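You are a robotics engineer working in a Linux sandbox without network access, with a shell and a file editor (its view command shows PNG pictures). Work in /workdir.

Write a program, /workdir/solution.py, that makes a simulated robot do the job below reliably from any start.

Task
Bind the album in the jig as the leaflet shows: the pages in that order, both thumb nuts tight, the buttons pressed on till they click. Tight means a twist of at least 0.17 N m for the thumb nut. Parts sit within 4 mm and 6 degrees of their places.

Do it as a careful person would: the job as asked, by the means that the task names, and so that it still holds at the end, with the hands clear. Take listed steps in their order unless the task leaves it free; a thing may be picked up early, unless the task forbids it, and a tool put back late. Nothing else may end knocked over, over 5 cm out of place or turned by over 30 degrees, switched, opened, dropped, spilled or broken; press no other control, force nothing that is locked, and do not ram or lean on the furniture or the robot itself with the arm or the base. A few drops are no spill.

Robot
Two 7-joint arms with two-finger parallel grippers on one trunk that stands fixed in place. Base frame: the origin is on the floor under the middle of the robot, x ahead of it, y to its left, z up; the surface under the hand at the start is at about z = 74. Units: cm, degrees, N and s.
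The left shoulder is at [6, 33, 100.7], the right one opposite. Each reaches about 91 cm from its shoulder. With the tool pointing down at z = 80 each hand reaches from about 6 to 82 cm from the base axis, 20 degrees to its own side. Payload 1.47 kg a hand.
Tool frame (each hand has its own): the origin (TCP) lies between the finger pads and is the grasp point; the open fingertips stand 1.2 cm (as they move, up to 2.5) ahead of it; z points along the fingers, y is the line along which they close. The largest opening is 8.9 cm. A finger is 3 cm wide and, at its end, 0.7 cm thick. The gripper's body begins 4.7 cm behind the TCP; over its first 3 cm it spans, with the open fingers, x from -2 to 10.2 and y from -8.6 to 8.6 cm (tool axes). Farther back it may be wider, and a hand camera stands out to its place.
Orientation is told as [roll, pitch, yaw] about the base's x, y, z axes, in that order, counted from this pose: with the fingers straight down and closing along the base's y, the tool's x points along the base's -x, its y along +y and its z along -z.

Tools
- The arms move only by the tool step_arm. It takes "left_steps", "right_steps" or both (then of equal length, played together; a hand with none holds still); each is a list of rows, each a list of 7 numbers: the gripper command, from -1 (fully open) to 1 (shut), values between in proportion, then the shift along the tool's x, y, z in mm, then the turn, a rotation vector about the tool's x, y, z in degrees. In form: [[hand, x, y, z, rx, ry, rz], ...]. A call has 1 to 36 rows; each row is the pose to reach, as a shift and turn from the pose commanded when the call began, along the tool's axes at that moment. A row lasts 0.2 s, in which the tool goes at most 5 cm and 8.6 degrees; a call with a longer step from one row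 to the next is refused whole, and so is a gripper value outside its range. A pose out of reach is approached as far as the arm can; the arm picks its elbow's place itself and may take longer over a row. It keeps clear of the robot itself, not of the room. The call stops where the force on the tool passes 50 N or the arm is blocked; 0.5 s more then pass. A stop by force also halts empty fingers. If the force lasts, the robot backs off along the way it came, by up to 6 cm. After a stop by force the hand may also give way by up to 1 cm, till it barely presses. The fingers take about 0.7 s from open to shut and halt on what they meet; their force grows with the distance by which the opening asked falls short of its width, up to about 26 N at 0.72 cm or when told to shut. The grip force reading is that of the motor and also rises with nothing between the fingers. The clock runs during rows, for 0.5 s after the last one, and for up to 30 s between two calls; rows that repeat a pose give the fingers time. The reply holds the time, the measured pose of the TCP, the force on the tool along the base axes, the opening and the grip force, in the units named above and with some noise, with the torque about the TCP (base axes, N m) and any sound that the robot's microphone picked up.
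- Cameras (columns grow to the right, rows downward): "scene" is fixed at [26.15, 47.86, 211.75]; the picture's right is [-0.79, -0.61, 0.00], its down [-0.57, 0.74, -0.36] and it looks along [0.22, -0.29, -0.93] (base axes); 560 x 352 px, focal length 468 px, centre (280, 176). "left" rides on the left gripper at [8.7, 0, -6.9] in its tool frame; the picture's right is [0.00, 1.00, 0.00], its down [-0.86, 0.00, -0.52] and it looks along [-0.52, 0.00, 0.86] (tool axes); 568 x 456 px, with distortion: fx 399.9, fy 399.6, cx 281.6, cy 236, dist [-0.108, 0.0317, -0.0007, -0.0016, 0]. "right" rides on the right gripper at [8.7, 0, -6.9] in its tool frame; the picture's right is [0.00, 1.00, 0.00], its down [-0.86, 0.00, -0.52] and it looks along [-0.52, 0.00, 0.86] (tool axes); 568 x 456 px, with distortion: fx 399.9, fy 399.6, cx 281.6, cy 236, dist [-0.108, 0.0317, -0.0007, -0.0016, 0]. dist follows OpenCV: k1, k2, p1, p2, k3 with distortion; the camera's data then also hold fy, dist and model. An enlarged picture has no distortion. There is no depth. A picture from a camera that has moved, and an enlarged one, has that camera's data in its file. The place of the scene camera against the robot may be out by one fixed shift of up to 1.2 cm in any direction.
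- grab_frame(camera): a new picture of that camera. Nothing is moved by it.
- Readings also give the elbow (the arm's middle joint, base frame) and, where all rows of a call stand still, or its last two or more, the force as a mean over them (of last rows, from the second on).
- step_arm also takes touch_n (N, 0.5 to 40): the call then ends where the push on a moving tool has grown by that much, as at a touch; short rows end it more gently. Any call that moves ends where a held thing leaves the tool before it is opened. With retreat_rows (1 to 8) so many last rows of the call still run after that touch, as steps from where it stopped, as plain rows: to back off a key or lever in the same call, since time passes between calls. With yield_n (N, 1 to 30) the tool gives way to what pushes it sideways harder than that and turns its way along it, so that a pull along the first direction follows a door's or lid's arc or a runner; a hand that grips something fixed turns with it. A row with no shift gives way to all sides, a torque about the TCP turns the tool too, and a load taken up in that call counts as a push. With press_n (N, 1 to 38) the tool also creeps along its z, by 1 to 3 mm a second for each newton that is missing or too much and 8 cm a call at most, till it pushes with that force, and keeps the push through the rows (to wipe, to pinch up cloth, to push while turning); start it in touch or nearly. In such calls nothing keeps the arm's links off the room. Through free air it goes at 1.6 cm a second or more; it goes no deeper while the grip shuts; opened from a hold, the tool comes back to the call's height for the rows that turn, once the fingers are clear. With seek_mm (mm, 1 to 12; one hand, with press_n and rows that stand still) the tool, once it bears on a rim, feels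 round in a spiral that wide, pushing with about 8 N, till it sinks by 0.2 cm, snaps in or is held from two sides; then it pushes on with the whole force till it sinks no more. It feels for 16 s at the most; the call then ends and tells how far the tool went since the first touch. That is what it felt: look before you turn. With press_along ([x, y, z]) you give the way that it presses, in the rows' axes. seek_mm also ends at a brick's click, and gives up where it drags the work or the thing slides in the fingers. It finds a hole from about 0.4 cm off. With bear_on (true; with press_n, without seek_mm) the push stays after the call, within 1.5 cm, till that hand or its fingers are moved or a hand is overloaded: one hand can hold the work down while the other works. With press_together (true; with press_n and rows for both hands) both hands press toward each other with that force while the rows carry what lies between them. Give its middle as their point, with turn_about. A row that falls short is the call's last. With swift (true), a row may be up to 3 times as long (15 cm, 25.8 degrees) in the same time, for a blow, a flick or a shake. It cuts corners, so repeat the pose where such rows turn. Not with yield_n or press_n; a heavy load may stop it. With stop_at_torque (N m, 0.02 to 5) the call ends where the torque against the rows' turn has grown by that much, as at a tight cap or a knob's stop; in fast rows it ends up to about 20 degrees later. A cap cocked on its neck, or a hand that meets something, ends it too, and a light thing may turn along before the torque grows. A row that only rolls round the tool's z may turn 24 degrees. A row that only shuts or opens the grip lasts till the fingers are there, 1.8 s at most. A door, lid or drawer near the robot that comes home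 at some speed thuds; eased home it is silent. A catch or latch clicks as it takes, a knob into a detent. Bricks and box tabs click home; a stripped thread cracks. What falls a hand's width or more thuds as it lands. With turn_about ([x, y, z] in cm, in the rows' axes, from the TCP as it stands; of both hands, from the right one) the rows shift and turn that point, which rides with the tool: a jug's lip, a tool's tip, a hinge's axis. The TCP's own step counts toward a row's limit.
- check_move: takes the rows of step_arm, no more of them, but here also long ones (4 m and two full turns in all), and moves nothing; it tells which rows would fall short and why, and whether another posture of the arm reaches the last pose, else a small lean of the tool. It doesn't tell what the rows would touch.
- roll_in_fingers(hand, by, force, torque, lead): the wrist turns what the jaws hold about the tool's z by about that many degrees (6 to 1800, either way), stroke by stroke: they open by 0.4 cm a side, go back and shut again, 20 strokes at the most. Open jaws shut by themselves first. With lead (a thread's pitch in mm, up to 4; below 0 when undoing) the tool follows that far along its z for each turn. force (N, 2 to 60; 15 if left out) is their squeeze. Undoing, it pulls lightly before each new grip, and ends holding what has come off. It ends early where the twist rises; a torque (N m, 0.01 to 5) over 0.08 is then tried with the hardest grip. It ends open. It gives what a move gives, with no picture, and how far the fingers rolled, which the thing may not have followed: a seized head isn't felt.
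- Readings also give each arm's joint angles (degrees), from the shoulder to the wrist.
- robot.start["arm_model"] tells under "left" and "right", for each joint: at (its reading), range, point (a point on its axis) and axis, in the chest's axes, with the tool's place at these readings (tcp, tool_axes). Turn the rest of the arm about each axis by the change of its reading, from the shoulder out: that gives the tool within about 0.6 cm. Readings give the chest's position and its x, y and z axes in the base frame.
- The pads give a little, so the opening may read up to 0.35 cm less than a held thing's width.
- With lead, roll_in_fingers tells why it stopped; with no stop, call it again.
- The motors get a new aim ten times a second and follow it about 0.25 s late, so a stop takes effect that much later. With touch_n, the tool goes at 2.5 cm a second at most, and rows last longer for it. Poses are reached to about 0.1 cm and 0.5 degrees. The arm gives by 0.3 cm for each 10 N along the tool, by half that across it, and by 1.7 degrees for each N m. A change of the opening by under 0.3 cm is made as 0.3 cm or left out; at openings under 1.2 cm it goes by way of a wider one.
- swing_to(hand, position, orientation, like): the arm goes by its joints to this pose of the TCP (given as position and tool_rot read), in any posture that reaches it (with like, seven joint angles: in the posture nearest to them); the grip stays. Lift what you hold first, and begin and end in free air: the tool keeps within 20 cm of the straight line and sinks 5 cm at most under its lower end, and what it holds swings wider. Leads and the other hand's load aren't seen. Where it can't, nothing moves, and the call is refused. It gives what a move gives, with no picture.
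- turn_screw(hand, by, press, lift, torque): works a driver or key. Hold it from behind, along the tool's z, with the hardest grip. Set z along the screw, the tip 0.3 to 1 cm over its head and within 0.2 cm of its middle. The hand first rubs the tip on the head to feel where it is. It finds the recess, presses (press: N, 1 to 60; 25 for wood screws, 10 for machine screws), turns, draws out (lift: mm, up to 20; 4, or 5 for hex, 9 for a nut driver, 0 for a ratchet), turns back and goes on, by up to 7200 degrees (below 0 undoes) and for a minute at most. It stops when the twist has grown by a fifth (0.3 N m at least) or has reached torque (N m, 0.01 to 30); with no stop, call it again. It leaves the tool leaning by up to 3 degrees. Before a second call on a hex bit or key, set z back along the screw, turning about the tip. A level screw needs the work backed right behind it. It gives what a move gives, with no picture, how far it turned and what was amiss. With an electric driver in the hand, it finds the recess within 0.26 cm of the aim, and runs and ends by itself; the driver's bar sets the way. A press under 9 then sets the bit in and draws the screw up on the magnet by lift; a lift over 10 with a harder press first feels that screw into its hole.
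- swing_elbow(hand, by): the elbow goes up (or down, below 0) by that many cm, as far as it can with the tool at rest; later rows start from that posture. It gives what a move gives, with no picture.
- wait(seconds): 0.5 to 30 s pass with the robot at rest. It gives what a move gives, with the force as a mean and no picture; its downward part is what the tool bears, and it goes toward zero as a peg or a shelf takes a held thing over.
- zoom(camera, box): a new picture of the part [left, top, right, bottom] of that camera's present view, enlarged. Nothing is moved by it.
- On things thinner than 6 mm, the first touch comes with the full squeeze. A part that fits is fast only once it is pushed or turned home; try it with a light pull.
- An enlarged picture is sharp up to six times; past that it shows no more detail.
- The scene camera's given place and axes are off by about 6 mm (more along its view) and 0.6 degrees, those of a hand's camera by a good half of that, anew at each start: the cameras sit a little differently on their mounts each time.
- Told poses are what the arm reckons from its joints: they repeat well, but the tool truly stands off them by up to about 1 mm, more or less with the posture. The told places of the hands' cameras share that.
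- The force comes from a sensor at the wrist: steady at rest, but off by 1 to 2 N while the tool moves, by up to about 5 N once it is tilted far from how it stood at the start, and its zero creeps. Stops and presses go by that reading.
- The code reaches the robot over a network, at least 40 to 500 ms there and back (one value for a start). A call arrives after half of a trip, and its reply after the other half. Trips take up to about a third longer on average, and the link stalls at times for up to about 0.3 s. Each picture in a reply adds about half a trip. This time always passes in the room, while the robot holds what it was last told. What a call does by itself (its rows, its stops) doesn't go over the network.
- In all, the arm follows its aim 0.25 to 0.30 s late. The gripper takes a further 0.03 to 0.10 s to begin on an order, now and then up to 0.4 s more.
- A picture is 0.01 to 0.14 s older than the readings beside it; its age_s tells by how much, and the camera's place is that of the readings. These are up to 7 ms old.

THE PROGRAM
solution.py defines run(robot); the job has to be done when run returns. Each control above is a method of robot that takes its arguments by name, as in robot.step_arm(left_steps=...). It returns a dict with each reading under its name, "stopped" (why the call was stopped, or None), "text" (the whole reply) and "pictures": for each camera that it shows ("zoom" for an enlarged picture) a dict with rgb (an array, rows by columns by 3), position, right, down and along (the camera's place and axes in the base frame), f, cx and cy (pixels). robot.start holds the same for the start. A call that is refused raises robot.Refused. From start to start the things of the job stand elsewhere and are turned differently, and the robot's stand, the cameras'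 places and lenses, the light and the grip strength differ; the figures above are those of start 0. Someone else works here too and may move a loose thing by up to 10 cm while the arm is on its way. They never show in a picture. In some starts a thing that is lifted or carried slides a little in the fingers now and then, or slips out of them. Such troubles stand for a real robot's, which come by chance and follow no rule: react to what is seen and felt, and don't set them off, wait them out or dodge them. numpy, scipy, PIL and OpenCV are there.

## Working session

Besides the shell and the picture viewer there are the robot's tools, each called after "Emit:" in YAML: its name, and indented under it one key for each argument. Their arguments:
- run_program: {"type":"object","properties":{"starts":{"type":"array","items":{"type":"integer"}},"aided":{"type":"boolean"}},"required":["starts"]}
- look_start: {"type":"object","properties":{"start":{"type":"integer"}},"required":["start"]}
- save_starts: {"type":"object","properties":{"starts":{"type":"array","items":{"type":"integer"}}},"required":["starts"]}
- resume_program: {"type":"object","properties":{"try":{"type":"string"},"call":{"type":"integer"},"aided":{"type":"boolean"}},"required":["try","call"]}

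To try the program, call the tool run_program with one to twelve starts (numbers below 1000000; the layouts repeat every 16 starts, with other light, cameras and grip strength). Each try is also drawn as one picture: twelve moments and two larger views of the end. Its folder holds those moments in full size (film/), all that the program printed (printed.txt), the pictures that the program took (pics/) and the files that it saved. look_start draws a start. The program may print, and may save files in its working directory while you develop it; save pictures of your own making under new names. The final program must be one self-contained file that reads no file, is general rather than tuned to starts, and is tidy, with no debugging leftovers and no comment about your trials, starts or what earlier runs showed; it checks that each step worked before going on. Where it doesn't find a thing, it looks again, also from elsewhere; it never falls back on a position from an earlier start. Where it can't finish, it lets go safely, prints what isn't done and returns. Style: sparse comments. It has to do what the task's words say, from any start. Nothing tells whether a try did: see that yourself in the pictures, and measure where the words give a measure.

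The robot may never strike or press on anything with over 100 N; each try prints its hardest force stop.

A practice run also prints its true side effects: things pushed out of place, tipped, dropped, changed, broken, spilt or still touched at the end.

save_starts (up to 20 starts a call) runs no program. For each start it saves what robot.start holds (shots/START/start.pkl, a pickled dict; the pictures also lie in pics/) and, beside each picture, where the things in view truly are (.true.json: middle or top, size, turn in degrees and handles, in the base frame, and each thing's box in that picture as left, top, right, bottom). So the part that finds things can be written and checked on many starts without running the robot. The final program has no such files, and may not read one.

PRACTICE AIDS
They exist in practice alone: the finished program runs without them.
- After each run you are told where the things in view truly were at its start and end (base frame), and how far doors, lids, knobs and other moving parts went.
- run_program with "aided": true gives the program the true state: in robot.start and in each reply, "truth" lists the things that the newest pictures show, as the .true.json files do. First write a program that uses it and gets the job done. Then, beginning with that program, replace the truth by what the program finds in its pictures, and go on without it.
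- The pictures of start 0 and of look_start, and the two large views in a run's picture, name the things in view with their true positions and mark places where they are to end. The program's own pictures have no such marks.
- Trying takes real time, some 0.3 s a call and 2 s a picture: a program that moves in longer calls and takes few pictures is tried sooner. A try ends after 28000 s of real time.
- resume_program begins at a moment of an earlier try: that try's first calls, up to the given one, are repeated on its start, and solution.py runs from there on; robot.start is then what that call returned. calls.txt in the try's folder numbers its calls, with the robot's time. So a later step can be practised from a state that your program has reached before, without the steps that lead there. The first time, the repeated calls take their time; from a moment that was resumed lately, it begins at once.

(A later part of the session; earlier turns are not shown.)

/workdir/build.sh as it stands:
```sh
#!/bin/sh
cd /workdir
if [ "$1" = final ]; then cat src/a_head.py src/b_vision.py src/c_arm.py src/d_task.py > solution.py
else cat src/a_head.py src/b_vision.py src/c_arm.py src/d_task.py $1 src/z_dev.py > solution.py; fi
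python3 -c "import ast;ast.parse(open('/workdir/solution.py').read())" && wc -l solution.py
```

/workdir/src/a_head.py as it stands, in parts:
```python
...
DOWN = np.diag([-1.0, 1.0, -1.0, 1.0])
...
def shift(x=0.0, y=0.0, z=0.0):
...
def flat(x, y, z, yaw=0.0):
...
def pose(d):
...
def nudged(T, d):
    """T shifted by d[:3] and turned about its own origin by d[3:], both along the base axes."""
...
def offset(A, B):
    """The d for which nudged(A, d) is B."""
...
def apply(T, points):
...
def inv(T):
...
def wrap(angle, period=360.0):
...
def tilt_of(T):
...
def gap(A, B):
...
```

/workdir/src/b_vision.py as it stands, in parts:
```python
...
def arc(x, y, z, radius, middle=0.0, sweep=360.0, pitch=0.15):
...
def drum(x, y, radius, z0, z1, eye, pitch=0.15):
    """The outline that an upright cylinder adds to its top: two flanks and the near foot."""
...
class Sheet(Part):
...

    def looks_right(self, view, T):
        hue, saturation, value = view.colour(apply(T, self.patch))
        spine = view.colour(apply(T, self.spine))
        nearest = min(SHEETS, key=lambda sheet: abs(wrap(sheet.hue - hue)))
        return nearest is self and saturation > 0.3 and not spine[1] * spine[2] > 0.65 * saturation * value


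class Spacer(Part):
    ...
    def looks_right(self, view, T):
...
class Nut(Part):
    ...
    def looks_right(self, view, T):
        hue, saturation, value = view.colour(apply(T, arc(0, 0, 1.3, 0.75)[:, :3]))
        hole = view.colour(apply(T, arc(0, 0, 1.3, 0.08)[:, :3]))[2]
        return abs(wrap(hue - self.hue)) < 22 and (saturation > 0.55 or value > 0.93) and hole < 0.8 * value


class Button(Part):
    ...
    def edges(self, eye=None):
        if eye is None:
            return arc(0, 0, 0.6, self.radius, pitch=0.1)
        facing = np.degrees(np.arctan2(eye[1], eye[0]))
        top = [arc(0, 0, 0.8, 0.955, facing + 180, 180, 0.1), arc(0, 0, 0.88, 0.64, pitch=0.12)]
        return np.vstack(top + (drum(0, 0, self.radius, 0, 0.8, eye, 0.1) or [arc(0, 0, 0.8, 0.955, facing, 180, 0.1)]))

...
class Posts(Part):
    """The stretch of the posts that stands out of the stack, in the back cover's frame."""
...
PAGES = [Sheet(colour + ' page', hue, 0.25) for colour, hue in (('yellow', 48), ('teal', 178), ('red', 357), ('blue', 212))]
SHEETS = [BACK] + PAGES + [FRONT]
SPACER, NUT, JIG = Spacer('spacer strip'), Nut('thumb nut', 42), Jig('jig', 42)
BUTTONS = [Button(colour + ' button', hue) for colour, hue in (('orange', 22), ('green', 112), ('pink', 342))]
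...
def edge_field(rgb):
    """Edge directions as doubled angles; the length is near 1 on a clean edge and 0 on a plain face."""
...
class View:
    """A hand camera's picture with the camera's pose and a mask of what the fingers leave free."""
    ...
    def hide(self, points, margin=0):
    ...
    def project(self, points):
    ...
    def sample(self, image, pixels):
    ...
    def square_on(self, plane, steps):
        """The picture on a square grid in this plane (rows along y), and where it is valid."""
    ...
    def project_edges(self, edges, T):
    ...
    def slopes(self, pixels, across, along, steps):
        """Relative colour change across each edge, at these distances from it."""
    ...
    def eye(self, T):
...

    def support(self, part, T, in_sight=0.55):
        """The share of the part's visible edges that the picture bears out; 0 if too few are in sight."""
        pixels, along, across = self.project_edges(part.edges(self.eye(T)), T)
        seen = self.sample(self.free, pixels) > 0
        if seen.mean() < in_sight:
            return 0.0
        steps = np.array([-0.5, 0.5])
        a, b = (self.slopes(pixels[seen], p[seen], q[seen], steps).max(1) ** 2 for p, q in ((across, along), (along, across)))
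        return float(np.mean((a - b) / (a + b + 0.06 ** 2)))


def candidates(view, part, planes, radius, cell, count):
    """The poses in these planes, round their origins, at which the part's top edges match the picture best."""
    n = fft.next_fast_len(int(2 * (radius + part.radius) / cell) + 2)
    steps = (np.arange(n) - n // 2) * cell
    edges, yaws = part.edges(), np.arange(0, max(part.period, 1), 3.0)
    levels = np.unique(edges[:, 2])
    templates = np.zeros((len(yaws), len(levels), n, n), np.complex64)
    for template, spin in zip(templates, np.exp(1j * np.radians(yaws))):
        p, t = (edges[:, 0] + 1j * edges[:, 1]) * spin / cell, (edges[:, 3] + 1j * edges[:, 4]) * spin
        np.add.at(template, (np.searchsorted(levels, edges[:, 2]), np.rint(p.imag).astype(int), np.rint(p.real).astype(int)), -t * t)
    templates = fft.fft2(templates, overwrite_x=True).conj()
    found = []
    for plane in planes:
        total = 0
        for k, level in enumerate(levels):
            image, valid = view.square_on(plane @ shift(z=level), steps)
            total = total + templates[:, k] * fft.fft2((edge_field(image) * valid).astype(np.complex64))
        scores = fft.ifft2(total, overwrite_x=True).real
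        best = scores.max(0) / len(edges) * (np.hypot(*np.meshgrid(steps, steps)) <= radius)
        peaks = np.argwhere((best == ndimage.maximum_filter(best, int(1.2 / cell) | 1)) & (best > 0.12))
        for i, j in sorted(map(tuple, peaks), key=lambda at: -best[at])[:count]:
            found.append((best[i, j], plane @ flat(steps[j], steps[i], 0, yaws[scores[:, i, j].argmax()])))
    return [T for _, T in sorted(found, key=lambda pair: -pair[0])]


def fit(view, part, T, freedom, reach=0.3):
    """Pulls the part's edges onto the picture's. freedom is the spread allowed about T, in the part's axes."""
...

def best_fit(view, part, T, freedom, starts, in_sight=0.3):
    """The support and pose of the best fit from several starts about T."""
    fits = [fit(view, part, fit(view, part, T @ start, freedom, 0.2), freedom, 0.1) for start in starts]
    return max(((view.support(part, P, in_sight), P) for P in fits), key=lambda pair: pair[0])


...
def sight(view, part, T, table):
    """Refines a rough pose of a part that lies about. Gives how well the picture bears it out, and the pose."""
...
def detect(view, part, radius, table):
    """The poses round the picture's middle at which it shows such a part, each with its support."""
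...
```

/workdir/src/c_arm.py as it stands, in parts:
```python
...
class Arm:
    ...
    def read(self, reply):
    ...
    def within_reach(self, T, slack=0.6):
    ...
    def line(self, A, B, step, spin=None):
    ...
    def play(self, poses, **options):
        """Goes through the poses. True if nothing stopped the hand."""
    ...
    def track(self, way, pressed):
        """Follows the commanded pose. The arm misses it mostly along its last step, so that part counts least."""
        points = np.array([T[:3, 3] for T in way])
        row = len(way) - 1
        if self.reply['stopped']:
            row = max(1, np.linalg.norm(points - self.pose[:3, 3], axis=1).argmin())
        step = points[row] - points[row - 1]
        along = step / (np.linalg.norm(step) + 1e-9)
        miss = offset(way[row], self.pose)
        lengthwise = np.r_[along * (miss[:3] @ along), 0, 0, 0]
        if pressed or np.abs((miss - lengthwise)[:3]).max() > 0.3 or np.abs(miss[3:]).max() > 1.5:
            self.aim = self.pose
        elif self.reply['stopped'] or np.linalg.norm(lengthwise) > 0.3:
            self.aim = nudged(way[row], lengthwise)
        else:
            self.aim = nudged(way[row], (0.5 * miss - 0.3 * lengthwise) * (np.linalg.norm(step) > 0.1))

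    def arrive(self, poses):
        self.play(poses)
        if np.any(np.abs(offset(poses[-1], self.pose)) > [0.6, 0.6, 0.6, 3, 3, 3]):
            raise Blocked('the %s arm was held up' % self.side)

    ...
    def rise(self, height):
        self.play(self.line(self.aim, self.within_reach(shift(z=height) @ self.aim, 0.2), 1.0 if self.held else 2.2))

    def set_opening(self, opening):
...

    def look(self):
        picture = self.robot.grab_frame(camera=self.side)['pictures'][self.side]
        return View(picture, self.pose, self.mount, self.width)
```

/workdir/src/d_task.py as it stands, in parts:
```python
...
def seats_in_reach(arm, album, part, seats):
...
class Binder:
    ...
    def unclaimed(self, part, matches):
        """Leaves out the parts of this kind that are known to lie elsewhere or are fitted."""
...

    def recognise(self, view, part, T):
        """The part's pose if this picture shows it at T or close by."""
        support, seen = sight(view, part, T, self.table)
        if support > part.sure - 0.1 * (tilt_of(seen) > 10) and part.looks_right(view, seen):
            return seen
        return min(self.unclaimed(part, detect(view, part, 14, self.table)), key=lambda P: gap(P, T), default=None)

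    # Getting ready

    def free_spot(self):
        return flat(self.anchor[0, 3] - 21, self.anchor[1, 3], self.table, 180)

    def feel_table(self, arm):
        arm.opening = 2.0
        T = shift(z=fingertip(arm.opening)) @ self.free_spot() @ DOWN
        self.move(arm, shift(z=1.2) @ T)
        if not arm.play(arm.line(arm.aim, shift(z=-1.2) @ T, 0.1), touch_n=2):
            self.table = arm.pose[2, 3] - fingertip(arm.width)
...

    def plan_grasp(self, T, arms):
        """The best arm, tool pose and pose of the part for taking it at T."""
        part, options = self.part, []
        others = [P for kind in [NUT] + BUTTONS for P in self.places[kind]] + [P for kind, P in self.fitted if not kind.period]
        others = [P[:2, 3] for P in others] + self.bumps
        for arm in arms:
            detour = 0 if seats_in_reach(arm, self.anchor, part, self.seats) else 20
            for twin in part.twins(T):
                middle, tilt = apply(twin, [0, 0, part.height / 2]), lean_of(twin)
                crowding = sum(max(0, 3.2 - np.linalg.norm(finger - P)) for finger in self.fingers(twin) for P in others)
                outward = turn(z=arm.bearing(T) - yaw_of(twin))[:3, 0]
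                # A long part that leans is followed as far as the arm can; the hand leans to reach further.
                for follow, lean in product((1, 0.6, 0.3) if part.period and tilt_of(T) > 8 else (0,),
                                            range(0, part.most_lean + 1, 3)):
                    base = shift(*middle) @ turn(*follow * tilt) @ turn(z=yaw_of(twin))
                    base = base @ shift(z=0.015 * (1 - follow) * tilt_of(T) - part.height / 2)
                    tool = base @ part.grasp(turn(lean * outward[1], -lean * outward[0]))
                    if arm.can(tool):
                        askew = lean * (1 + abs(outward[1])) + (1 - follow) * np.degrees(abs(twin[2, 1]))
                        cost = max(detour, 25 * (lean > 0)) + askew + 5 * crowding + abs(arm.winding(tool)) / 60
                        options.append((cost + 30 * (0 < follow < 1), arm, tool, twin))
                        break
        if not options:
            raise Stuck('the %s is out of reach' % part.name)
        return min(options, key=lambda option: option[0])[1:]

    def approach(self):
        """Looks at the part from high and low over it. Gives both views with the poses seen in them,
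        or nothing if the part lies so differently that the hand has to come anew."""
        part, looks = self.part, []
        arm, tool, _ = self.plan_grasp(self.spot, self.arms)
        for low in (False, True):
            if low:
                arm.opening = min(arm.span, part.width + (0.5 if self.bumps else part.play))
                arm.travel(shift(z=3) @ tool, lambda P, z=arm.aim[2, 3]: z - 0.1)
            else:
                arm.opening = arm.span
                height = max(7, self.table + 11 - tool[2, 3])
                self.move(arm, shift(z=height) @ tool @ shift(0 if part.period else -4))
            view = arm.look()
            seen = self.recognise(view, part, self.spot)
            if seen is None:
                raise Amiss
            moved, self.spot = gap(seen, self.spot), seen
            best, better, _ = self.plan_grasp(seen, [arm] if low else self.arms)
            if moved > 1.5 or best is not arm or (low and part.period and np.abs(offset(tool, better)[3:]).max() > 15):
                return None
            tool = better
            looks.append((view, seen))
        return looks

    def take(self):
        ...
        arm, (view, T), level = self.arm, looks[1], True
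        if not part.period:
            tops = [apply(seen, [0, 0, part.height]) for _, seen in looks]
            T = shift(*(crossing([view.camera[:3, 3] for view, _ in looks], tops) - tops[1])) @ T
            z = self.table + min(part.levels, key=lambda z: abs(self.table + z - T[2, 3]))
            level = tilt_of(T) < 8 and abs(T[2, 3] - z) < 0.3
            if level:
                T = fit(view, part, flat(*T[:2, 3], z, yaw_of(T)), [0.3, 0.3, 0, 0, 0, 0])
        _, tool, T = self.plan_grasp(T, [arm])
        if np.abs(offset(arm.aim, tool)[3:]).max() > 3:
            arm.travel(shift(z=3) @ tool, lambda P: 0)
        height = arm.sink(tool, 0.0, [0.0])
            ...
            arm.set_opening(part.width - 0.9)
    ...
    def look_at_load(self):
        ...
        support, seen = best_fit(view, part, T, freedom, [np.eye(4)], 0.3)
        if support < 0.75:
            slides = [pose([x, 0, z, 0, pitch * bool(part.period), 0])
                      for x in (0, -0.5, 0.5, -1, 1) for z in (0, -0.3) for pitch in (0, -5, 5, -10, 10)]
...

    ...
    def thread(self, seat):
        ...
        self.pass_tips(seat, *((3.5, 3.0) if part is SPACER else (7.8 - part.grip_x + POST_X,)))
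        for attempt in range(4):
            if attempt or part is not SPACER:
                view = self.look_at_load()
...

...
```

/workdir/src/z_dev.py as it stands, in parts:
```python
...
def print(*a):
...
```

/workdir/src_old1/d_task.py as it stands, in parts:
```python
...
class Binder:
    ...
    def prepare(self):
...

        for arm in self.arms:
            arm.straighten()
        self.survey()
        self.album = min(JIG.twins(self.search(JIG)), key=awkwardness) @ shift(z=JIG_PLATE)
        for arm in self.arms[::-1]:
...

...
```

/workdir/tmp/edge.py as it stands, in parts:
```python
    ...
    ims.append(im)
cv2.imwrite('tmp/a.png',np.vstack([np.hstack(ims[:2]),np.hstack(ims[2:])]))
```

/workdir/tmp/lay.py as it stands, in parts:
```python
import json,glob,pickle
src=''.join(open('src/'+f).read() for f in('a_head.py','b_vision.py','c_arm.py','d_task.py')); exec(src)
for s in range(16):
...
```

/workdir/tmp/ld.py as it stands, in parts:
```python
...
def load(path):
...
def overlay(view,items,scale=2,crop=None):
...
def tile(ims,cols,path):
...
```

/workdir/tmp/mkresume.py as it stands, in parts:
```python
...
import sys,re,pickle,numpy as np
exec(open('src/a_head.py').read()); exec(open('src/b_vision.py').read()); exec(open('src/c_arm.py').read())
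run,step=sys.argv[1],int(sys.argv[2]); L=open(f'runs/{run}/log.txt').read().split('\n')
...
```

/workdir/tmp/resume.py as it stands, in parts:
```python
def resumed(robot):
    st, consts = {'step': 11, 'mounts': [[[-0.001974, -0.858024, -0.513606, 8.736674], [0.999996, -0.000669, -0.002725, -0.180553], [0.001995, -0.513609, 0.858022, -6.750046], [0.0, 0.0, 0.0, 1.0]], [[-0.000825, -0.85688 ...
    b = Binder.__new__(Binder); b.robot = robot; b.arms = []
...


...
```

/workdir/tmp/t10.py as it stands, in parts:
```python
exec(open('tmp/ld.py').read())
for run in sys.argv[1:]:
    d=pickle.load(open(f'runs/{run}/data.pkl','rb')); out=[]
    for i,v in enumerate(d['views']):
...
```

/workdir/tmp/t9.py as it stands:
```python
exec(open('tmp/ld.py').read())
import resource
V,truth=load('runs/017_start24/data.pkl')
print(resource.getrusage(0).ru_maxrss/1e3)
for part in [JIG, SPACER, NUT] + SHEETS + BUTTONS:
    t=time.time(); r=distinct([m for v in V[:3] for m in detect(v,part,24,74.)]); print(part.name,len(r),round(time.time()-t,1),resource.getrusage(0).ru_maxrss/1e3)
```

```bash
cd /workdir && cat > tmp/zo.py <<'E'
# zo.py cols size run:idx ... : zoomed raw + overlay round the last fit of a small part
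exec(open('tmp/ld.py').read())
P={p.name:p for p in SHEETS+BUTTONS+[SPACER,NUT,JIG]}; ims=[]; C={}; W=int(sys.argv[2])
for a in sys.argv[3:]:
    run,i=a.split(':'); 
    if run not in C: C={run:load(f'runs/{run}/data.pkl')[0]}
    v=C[run][int(i)]; items=[(P[n],f['T']) for n,f in v.raw['fits'].items() if n in P and P[n].radius<2]
    if not items: items=[(NUT,v.tool@shift(4,0,10)@DOWN)]
    c=v.project(apply(items[0][1],[0,0,.6])); s=240/W
    for it in ([],items):
        im=overlay(v,it,s); im=cv2.getRectSubPix(im,(240,240),tuple(map(float,c*s))); cv2.putText(im,a[4:],(2,12),0,.4,(0,255,255)); ims.append(im)
tile(ims,int(sys.argv[1]),'tmp/a.png')
E
python3 tmp/zo.py 6 100 018_start27:78 018_start27:79 018_start27:80 018_start31:103 018_start31:107 018_start31:109 018_start22:87 018_start20:71 018_start31:68
```

```text
(no output)
```

View /workdir/tmp/a.png

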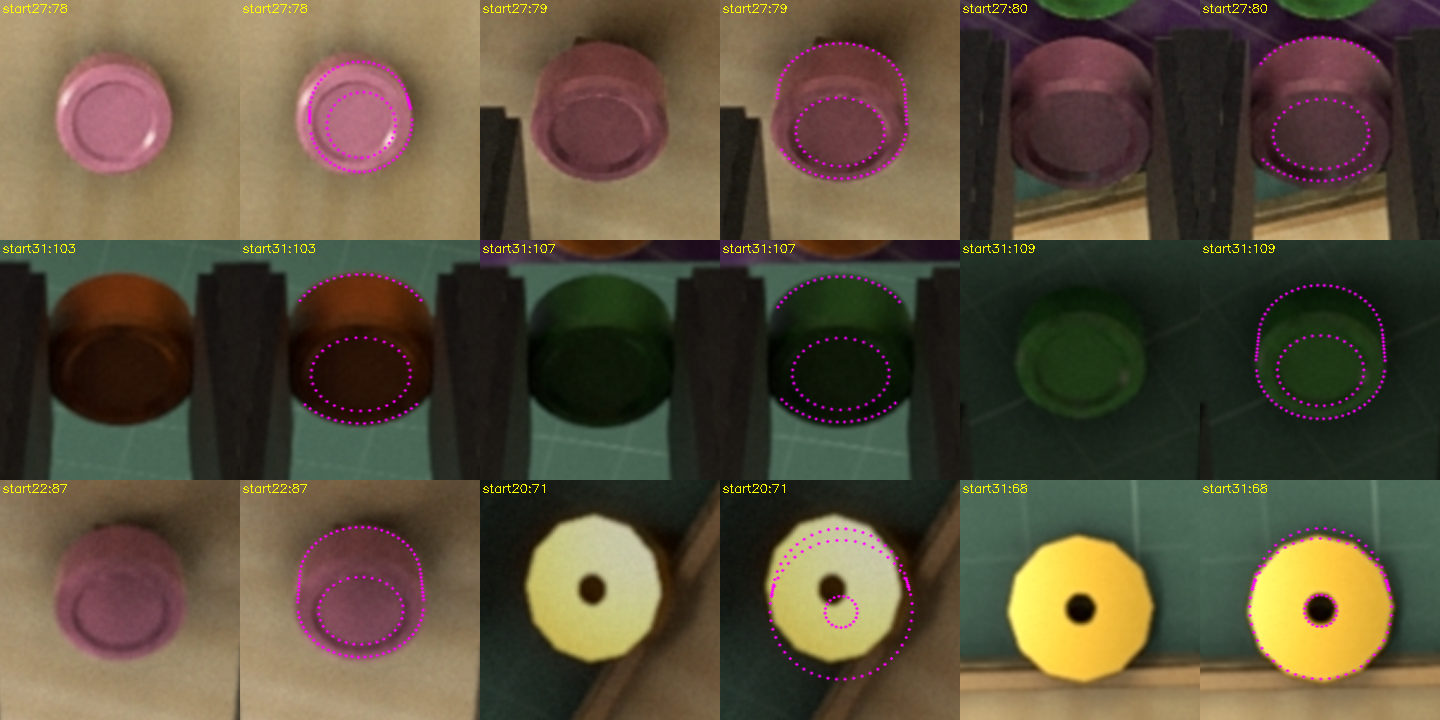

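```bash
cd /workdir && cat > tmp/t12.py <<'E'
exec(open('tmp/ld.py').read())
data=[]
for s in (19,20,22,27,31):
    V,_=load(f'runs/018_start{s}/data.pkl')
    for i,v in enumerate(V):
        for n,f in v.raw['fits'].items():
            if 'button' not in n: continue
            T=f['T'].copy()
            tr=[t for t in v.raw['truth'] or [] if t['name'].startswith(n.split()[0]) and 'button' in t['name']]
            if v.tag.startswith('approach'):
                z=74.0 if T[0,3]<50 else 75.2
                ray=apply(T,[0,0,.5])-v.camera[:3,3]; T=flat(*(T[:3,3]+ray*(z-T[2,3])/ray[2]))
                kind='high' if v.width>8 else 'low'
            elif v.tag.startswith('check'): kind='check'
            else:
                if f['q']<.75: continue
                kind='hand'
            data.append((v,T,kind))
    del V
pickle.dump([(v.raw,T,k) for v,T,k in data],open('tmp/buttons.pkl','wb'))
print(len(data))
E
python3 tmp/t12.py; cat > tmp/t13.py <<'E'
exec(open('tmp/ld.py').read())
data=[(View(v['pic'],v['tool'],v['mount'],v['width']),T,k) for v,T,k in pickle.load(open('tmp/buttons.pkl','rb'))]
class B(Button):
    def edges(self,eye):
        rt,zt,rb,rr,zr,pitch=self.p
        facing = np.degrees(np.arctan2(eye[1], eye[0]))
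        top = [arc(0, 0, zt, rt, facing + 180, 180, 0.1), arc(0, 0, zr, rr, pitch=pitch)]
        return np.vstack(top + (drum(0, 0, rb, 0, zt, eye, 0.1) or [arc(0, 0, zt, rt, facing, 180, 0.1)]))
b=B('b')
def score(p,full=False):
    b.p=p; q=[]
    for v,T,k in data:
        P=fit(v,b,fit(v,b,T,[.3,.3,0,0,0,0],.2),[.3,.3,0,0,0,0],.1); q.append(v.support(b,P,.3))
    q=np.array(q)
    if full: print(np.round(p,3),{k:(q[[d[2]==k for d in data]].mean().round(3),q[[d[2]==k for d in data]].min().round(2)) for k in('high','low','hand','check')})
    return q.mean()
p=np.array([.955,.8,.965,.64,.88,.12]); best=score(p,1)
for step in (.04,.02):
    for it in range(2):
        for j in range(5):
            for s in(1,-1):
                while True:
                    t=p.copy(); t[j]+=s*step; r=score(t)
                    if r>best: best,p=r,t
                    else: break
    score(p,1)
for pitch in (.25,.4):
    p[5]=pitch; score(p,1)
E
time python3 tmp/t13.py
```

```text
Traceback (most recent call last):
  File "/workdir/tmp/t12.py", line 13, in <module>
    kind='high' if v.width>8 else 'low'
                   ^^^^^^^
AttributeError: 'View' object has no attribute 'width'
Traceback (most recent call last):
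  File "/workdir/tmp/t13.py", line 2, in <module>
    data=[(View(v['pic'],v['tool'],v['mount'],v['width']),T,k) for v,T,k in pickle.load(open('tmp/buttons.pkl','rb'))]
                                                                                        ~~~~^^^^^^^^^^^^^^^^^^^^^^^^
FileNotFoundError: [Errno 2] No such file or directory: 'tmp/buttons.pkl'

real	0m0.467s
user	0m0.605s
sys	0m0.068s
```

```bash
cd /workdir && sed -i "s/v.width>8/v.raw['width']>8/" tmp/t12.py && python3 tmp/t12.py && time python3 tmp/t13.py
```

```text
83
[0.955 0.8   0.965 0.64  0.88  0.12 ] {'high': (np.float64(0.868), np.float64(0.77)), 'low': (np.float64(0.813), np.float64(0.71)), 'hand': (np.float64(0.795), np.float64(0.75)), 'check': (np.float64(0.844), np.float64(0.77))}
[0.995 0.8   0.965 0.64  0.84  0.12 ] {'high': (np.float64(0.872), np.float64(0.79)), 'low': (np.float64(0.814), np.float64(0.74)), 'hand': (np.float64(0.804), np.float64(0.71)), 'check': (np.float64(0.843), np.float64(0.78))}
[0.955 0.86  0.965 0.62  0.88  0.12 ] {'high': (np.float64(0.875), np.float64(0.79)), 'low': (np.float64(0.82), np.float64(0.73)), 'hand': (np.float64(0.823), np.float64(0.75)), 'check': (np.float64(0.852), np.float64(0.79))}
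[0.955 0.86  0.965 0.62  0.88  0.25 ] {'high': (np.float64(0.897), np.float64(0.83)), 'low': (np.float64(0.851), np.float64(0.77)), 'hand': (np.float64(0.875), np.float64(0.84)), 'check': (np.float64(0.878), np.float64(0.8))}
[0.955 0.86  0.965 0.62  0.88  0.4  ] {'high': (np.float64(0.907), np.float64(0.84)), 'low': (np.float64(0.863), np.float64(0.79)), 'hand': (np.float64(0.897), np.float64(0.86)), 'check': (np.float64(0.888), np.float64(0.8))}
real	2m29.895s
user	2m29.852s
sys	0m0.221s
```

```bash
cd /workdir && ls runs/018_start22/film; python3 - <<'E'
import cv2,numpy as np
ims=[]
for s in (22,19,27):
    im=cv2.imread(f'/workdir/runs/018_start{s}/film.png'); ims.append(im[600:1000,0:640])
cv2.imwrite('/workdir/tmp/a.png',np.vstack([cv2.resize(ims[0],None,fx=2,fy=2,interpolation=cv2.INTER_CUBIC),np.hstack(ims[1:])]))
E
```

```text
00_0s.png
01_58s.png
02_95s.png
03_124s.png
04_159s.png
05_204s.png
06_290s.png
07_361s.png
08_451s.png
09_598s.png
10_908s.png
11_1040s.png
```

View /workdir/tmp/a.png

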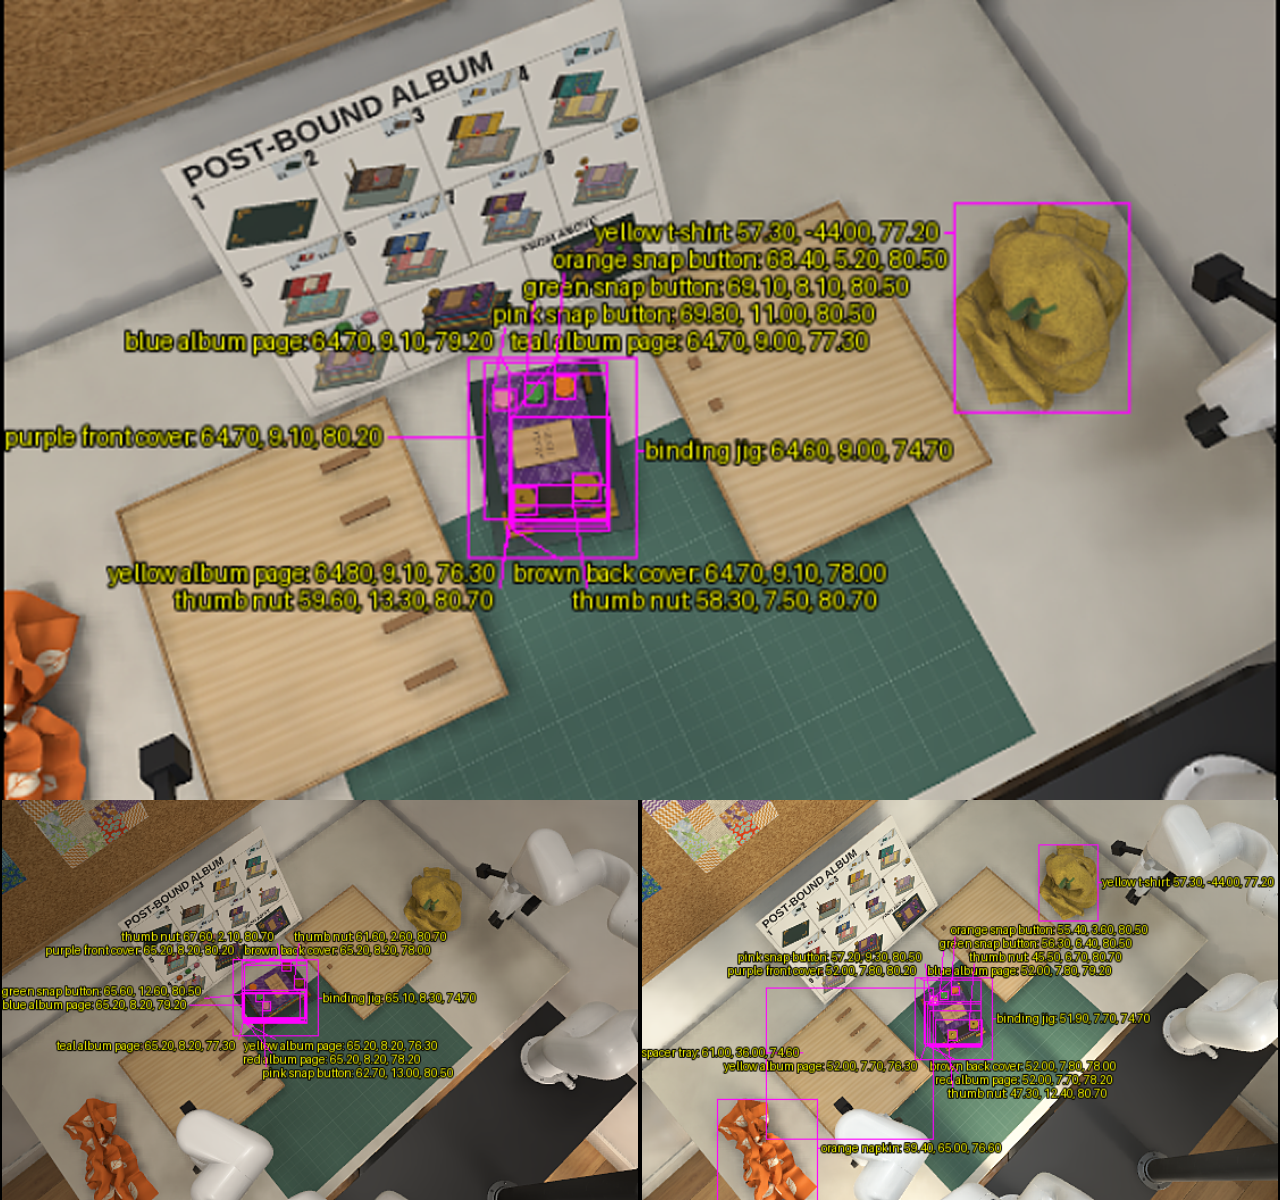

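```bash
cd /workdir && cp -r src src_old2 && cat > tmp/ed.py <<'E'
class Ed:
    def __init__(s,p): s.p='/workdir/src/'+p; s.s=open(s.p).read()
    def rep(s,a,b):
        assert s.s.count(a)==1,(s.s.count(a),a); s.s=s.s.replace(a,b); open(s.p,'w').write(s.s)
    def between(s,a,b,new):
        i=s.s.index(a); j=s.s.index(b,i); s.s=s.s[:i]+new+s.s[j:]; open(s.p,'w').write(s.s)
E
python3 - <<'E'
exec(open('/workdir/tmp/ed.py').read())
v=Ed('b_vision.py')
v.rep("abs(wrap(hue - self.hue)) < 22 and (saturation > 0.55 or value > 0.93) and hole","abs(wrap(hue - self.hue)) < 28 and max(saturation, value - 0.2) > 0.55 and hole")
v.between("        top = [arc(0, 0, 0.8, 0.955","\n\n    def looks_right","""        top = [arc(0, 0, 0.85, self.radius, facing + 180, 180, 0.1), arc(0, 0, 0.88, 0.62, pitch=0.25)]
        near = drum(0, 0, self.radius, 0, 0.85, eye, 0.1) or [arc(0, 0, 0.85, self.radius, facing, 180, 0.1)]
        return np.vstack(top + near)""")
v.between("    def support(self","def candidates",'''    def in_sight(self, part, T):
        """Which of the part's edges nothing known hides."""
        return self.sample(self.free, self.project(apply(T, part.edges(self.eye(T))[:, :3]))) > 0

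    def support(self, part, T, expected=0.55):
        """The share of the part's edges that the picture bears out. At least the expected share is counted."""
        seen = self.in_sight(part, T)
        if not seen.any():
            return 0.0
        pixels, along, across = self.project_edges(part.edges(self.eye(T))[seen], T)
        steps = np.array([-0.5, 0.5])
        a, b = (self.slopes(pixels, p, q, steps).max(1) ** 2 for p, q in ((across, along), (along, across)))
        return float(np.mean((a - b) / (a + b + 0.06 ** 2)) * min(1, seen.mean() / expected))


''')
v.between("    n = fft.next_fast_len","        best = scores.max(0)",'''    def template(yaw):
        spin, image = np.exp(1j * np.radians(yaw)), np.zeros((len(levels), n, n), np.complex64)
        p, t = np.rint((edges[:, 0] + 1j * edges[:, 1]) * spin / cell), (edges[:, 3] + 1j * edges[:, 4]) * spin
        np.add.at(image, (np.searchsorted(levels, edges[:, 2]), p.imag.astype(int), p.real.astype(int)), -t * t)
        return fft.fft2(image).conj()

    n = fft.next_fast_len(int(2 * (radius + part.radius) / cell) + 2)
    steps = (np.arange(n) - n // 2) * cell
    edges, yaws = part.edges(), np.arange(0, max(part.period, 1), 3.0)
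    levels = np.unique(edges[:, 2])
    templates = list(map(template, yaws)) if len(planes) > 1 else map(template, yaws)
    found = []
    for plane in planes:
        images = [view.square_on(plane @ shift(z=level), steps) for level in levels]
        spectra = fft.fft2(np.complex64([edge_field(image) * valid for image, valid in images]))
        scores = np.array([fft.ifft2((spectra * pattern).sum(0)).real.copy() for pattern in templates])
''')
v.rep('''def best_fit(view, part, T, freedom, starts, in_sight=0.3):
    """The support and pose of the best fit from several starts about T."""
''','''def best_fit(view, part, T, freedom, starts, least=0.3):
    """The support and pose of the best fit from several starts about T. Slipping out of sight is no gain."""
    expected = max(least, 0.9 * view.in_sight(part, T).mean())
''')
v.rep("view.support(part, P, in_sight), P","view.support(part, P, expected), P")

a=Ed('c_arm.py')
a.rep("        elif self.reply['stopped'] or np.linalg.norm(lengthwise) > 0.3:","        elif self.reply['stopped']:")
a.rep("""(0.5 * miss - 0.3 * lengthwise) * (np.linalg.norm(step) > 0.1))
""","""(0.5 * miss - 0.3 * lengthwise * (self.lag(way[row]) < 0.17)
                                         - 0.5 * lengthwise * (self.lag(way[row]) >= 0.17)) * (np.linalg.norm(step) > 0.1))
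""")
a.between("        elif self.reply['stopped']:","    def arrive",'''        elif self.reply['stopped']:
            self.aim = nudged(way[row], lengthwise)
        elif np.linalg.norm(step) > 0.1 and np.linalg.norm(miss[:3]) < LAG:
            self.aim = nudged(way[row], 0.5 * miss - 0.3 * lengthwise)
        else:
            self.aim = way[row]

    def catch_up(self):
        if np.linalg.norm(self.aim[:3, 3] - self.pose[:3, 3]) > LAG:
            self.play([self.aim])

''')
a.rep("""        self.play(poses)
        if np.any""","""        self.play(poses)
        self.catch_up()
        if np.any""")
a.rep("""    def look(self):
""","""    def look(self):
        self.catch_up()
""")
a.rep("""# Arms

""","""# Arms

LAG = 0.17


""")
a.rep("""        self.play(self.line(self.aim, self.within_reach(shift(z=height) @ self.aim, 0.2), 1.0 if self.held else 2.2))
""","""        top = self.within_reach(shift(z=height) @ self.aim, 0.2)
        self.play(self.line(self.aim, top, 1.0 if self.held else 2.2) + [top])
""")

d=Ed('d_task.py')
d.between("        support, seen = sight(view, part, T, self.table)\n        if support > part.sure - 0.1","\n\n    # Getting ready","""        support, seen = sight(view, part, T, self.table)
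        likely = support > part.sure - 0.1 * (tilt_of(seen) > 10) and part.looks_right(view, seen)
        matches = [(support, seen)] if likely else []
        if support < 0.8 or not likely:
            matches += detect(view, part, 14, self.table)
        return min(self.unclaimed(part, matches), key=lambda P: gap(P, T), default=None)""")
d.rep('''    def plan_grasp(self, T, arms):
        """The best arm, tool pose and pose of the part for taking it at T."""''','''    def plan_grasp(self, T, chosen=None):
        """The best arm, tool pose and pose of the part for taking it at T. A chosen arm is kept if it can do it."""''')
d.rep("""        for arm in arms:
            detour = 0 if seats_in_reach(arm, self.anchor, part, self.seats) else 20
""","""        for arm in self.arms:
            detour = 0 if seats_in_reach(arm, self.anchor, part, self.seats) else 20
            change = 0 if arm is self.arm else 1000 if chosen else 0.5
""")
d.rep("options.append((cost + 30 * (0 < follow < 1), arm, tool, twin))","options.append((cost + change + 30 * (0 < follow < 1), arm, tool, twin))")
d.rep("self.plan_grasp(self.spot, self.arms)","self.plan_grasp(self.spot)")
d.rep("self.plan_grasp(seen, [arm] if low else self.arms)","self.plan_grasp(seen, arm)")
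d.rep("""        _, tool, T = self.plan_grasp(T, [arm])
""","""        best, tool, T = self.plan_grasp(T, arm)
        if best is not arm:
            raise Amiss
""")
d.rep("        if support < 0.75:\n            slides = [pose([x, 0, z, 0, pitch * bool(part.period), 0])","        if support < 0.75 and part.period:\n            slides = [pose([x, 0, z, 0, pitch, 0])")
d.rep("        for attempt in range(4):\n            if attempt or","        for attempt in range(6):\n            if attempt or")
E
grep -n "chosen\|self.arm else" src/d_task.py; sed -n '/def track/,/def sink/p' src/c_arm.py
```

```text
202:    def plan_grasp(self, T, chosen=None):
203:        """The best arm, tool pose and pose of the part for taking it at T. A chosen arm is kept if it can do it."""
209:            change = 0 if arm is self.arm else 1000 if chosen else 0.5
    def track(self, way, pressed):
        """Follows the commanded pose. The arm misses it mostly along its last step, so that part counts least."""
        points = np.array([T[:3, 3] for T in way])
        row = len(way) - 1
        if self.reply['stopped']:
            row = max(1, np.linalg.norm(points - self.pose[:3, 3], axis=1).argmin())
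        step = points[row] - points[row - 1]
        along = step / (np.linalg.norm(step) + 1e-9)
        miss = offset(way[row], self.pose)
        lengthwise = np.r_[along * (miss[:3] @ along), 0, 0, 0]
        if pressed or np.abs((miss - lengthwise)[:3]).max() > 0.3 or np.abs(miss[3:]).max() > 1.5:
            self.aim = self.pose
        elif self.reply['stopped']:
            self.aim = nudged(way[row], lengthwise)
        elif np.linalg.norm(step) > 0.1 and np.linalg.norm(miss[:3]) < LAG:
            self.aim = nudged(way[row], 0.5 * miss - 0.3 * lengthwise)
        else:
            self.aim = way[row]

    def catch_up(self):
        if np.linalg.norm(self.aim[:3, 3] - self.pose[:3, 3]) > LAG:
            self.play([self.aim])

    def arrive(self, poses):
        self.play(poses)
        self.catch_up()
        if np.any(np.abs(offset(poses[-1], self.pose)) > [0.6, 0.6, 0.6, 3, 3, 3]):
            raise Blocked('the %s arm was held up' % self.side)

    def sink(self, T, end, wary, touch=3.0):
```

```bash
cd /workdir && python3 - <<'E'
exec(open('/workdir/tmp/ed.py').read())
a=Ed('c_arm.py')
a.rep("""        elif np.linalg.norm(step) > 0.1 and np.linalg.norm(miss[:3]) < LAG:
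""","""        # A large miss right after a move is lag, and a small one at rest is friction: neither is corrected.
        elif (np.linalg.norm(step) > 0.1) == (np.linalg.norm(miss[:3]) < LAG):
""")
a.rep(" else 2.2) + [top])"," else 2.2))")
d=Ed('d_task.py')
d.rep('''    def plan_grasp(self, T, chosen=None):
        """The best arm, tool pose and pose of the part for taking it at T. A chosen arm is kept if it can do it."""''','''    def plan_grasp(self, T, change=1000):
        """The best arm, tool pose and pose of the part for taking it at T. change is the cost of changing arms."""''')
d.rep("            change = 0 if arm is self.arm else 1000 if chosen else 0.5\n","")
d.rep("options.append((cost + change + 30 * (0 < follow < 1), arm, tool, twin))","options.append((cost + 30 * (0 < follow < 1) + change * (arm is not self.arm), arm, tool, twin))")
d.rep("self.plan_grasp(self.spot)","self.plan_grasp(self.spot, 0.5)")
d.rep("self.plan_grasp(seen, arm)","self.plan_grasp(seen)")
d.rep("self.plan_grasp(T, arm)","self.plan_grasp(T)")
E
./build.sh; python3 tmp/t9.py; cat > tmp/t14.py <<'E'
exec(open('tmp/ld.py').read())
V,_=load('runs/018_start19/data.pkl'); v=V[20]; f=v.raw['fits']
T=f['yellow page']['T']; v.hide(apply(T,PAGES[0].edges(v.eye(T))[:,:3]),4)
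A=f['posts']['T']@inv(pose([.24,-.48,0,0,0,-4.9]))
q,P=best_fit(v,Posts(1.1),A,[.3,.3,.03,0,0,1],[shift(x,y) for x in (0,-.2,.2) for y in (0,-.2,.2)],.02); print(q,offset(A,P).round(2))
V,_=load('runs/018_start20/data.pkl'); v=V[71]; print([(q,T[:3,3]) for q,T in detect(v,NUT,14,74)])
E
python3 tmp/t14.py
```

```text
1304 solution.py
123.748
jig 1 7.7 222.528
spacer strip 5 3.8 222.528
thumb nut 2 6.0 222.528
brown back cover 1 8.1 281.6
yellow page 1 9.3 287.672
teal page 1 0.0 287.672
red page 1 0.0 287.672
blue page 1 0.0 287.672
purple front cover 1 8.4 287.672
orange button 1 4.1 287.672
green button 1 0.0 287.672
pink button 1 0.0 287.672
0.9145034551620483 [-0.04  0.01  0.02 -0.    0.   -0.04]
[(0.963386058807373, array([57.2960129 , -3.78441985, 74.19280249]))]
```

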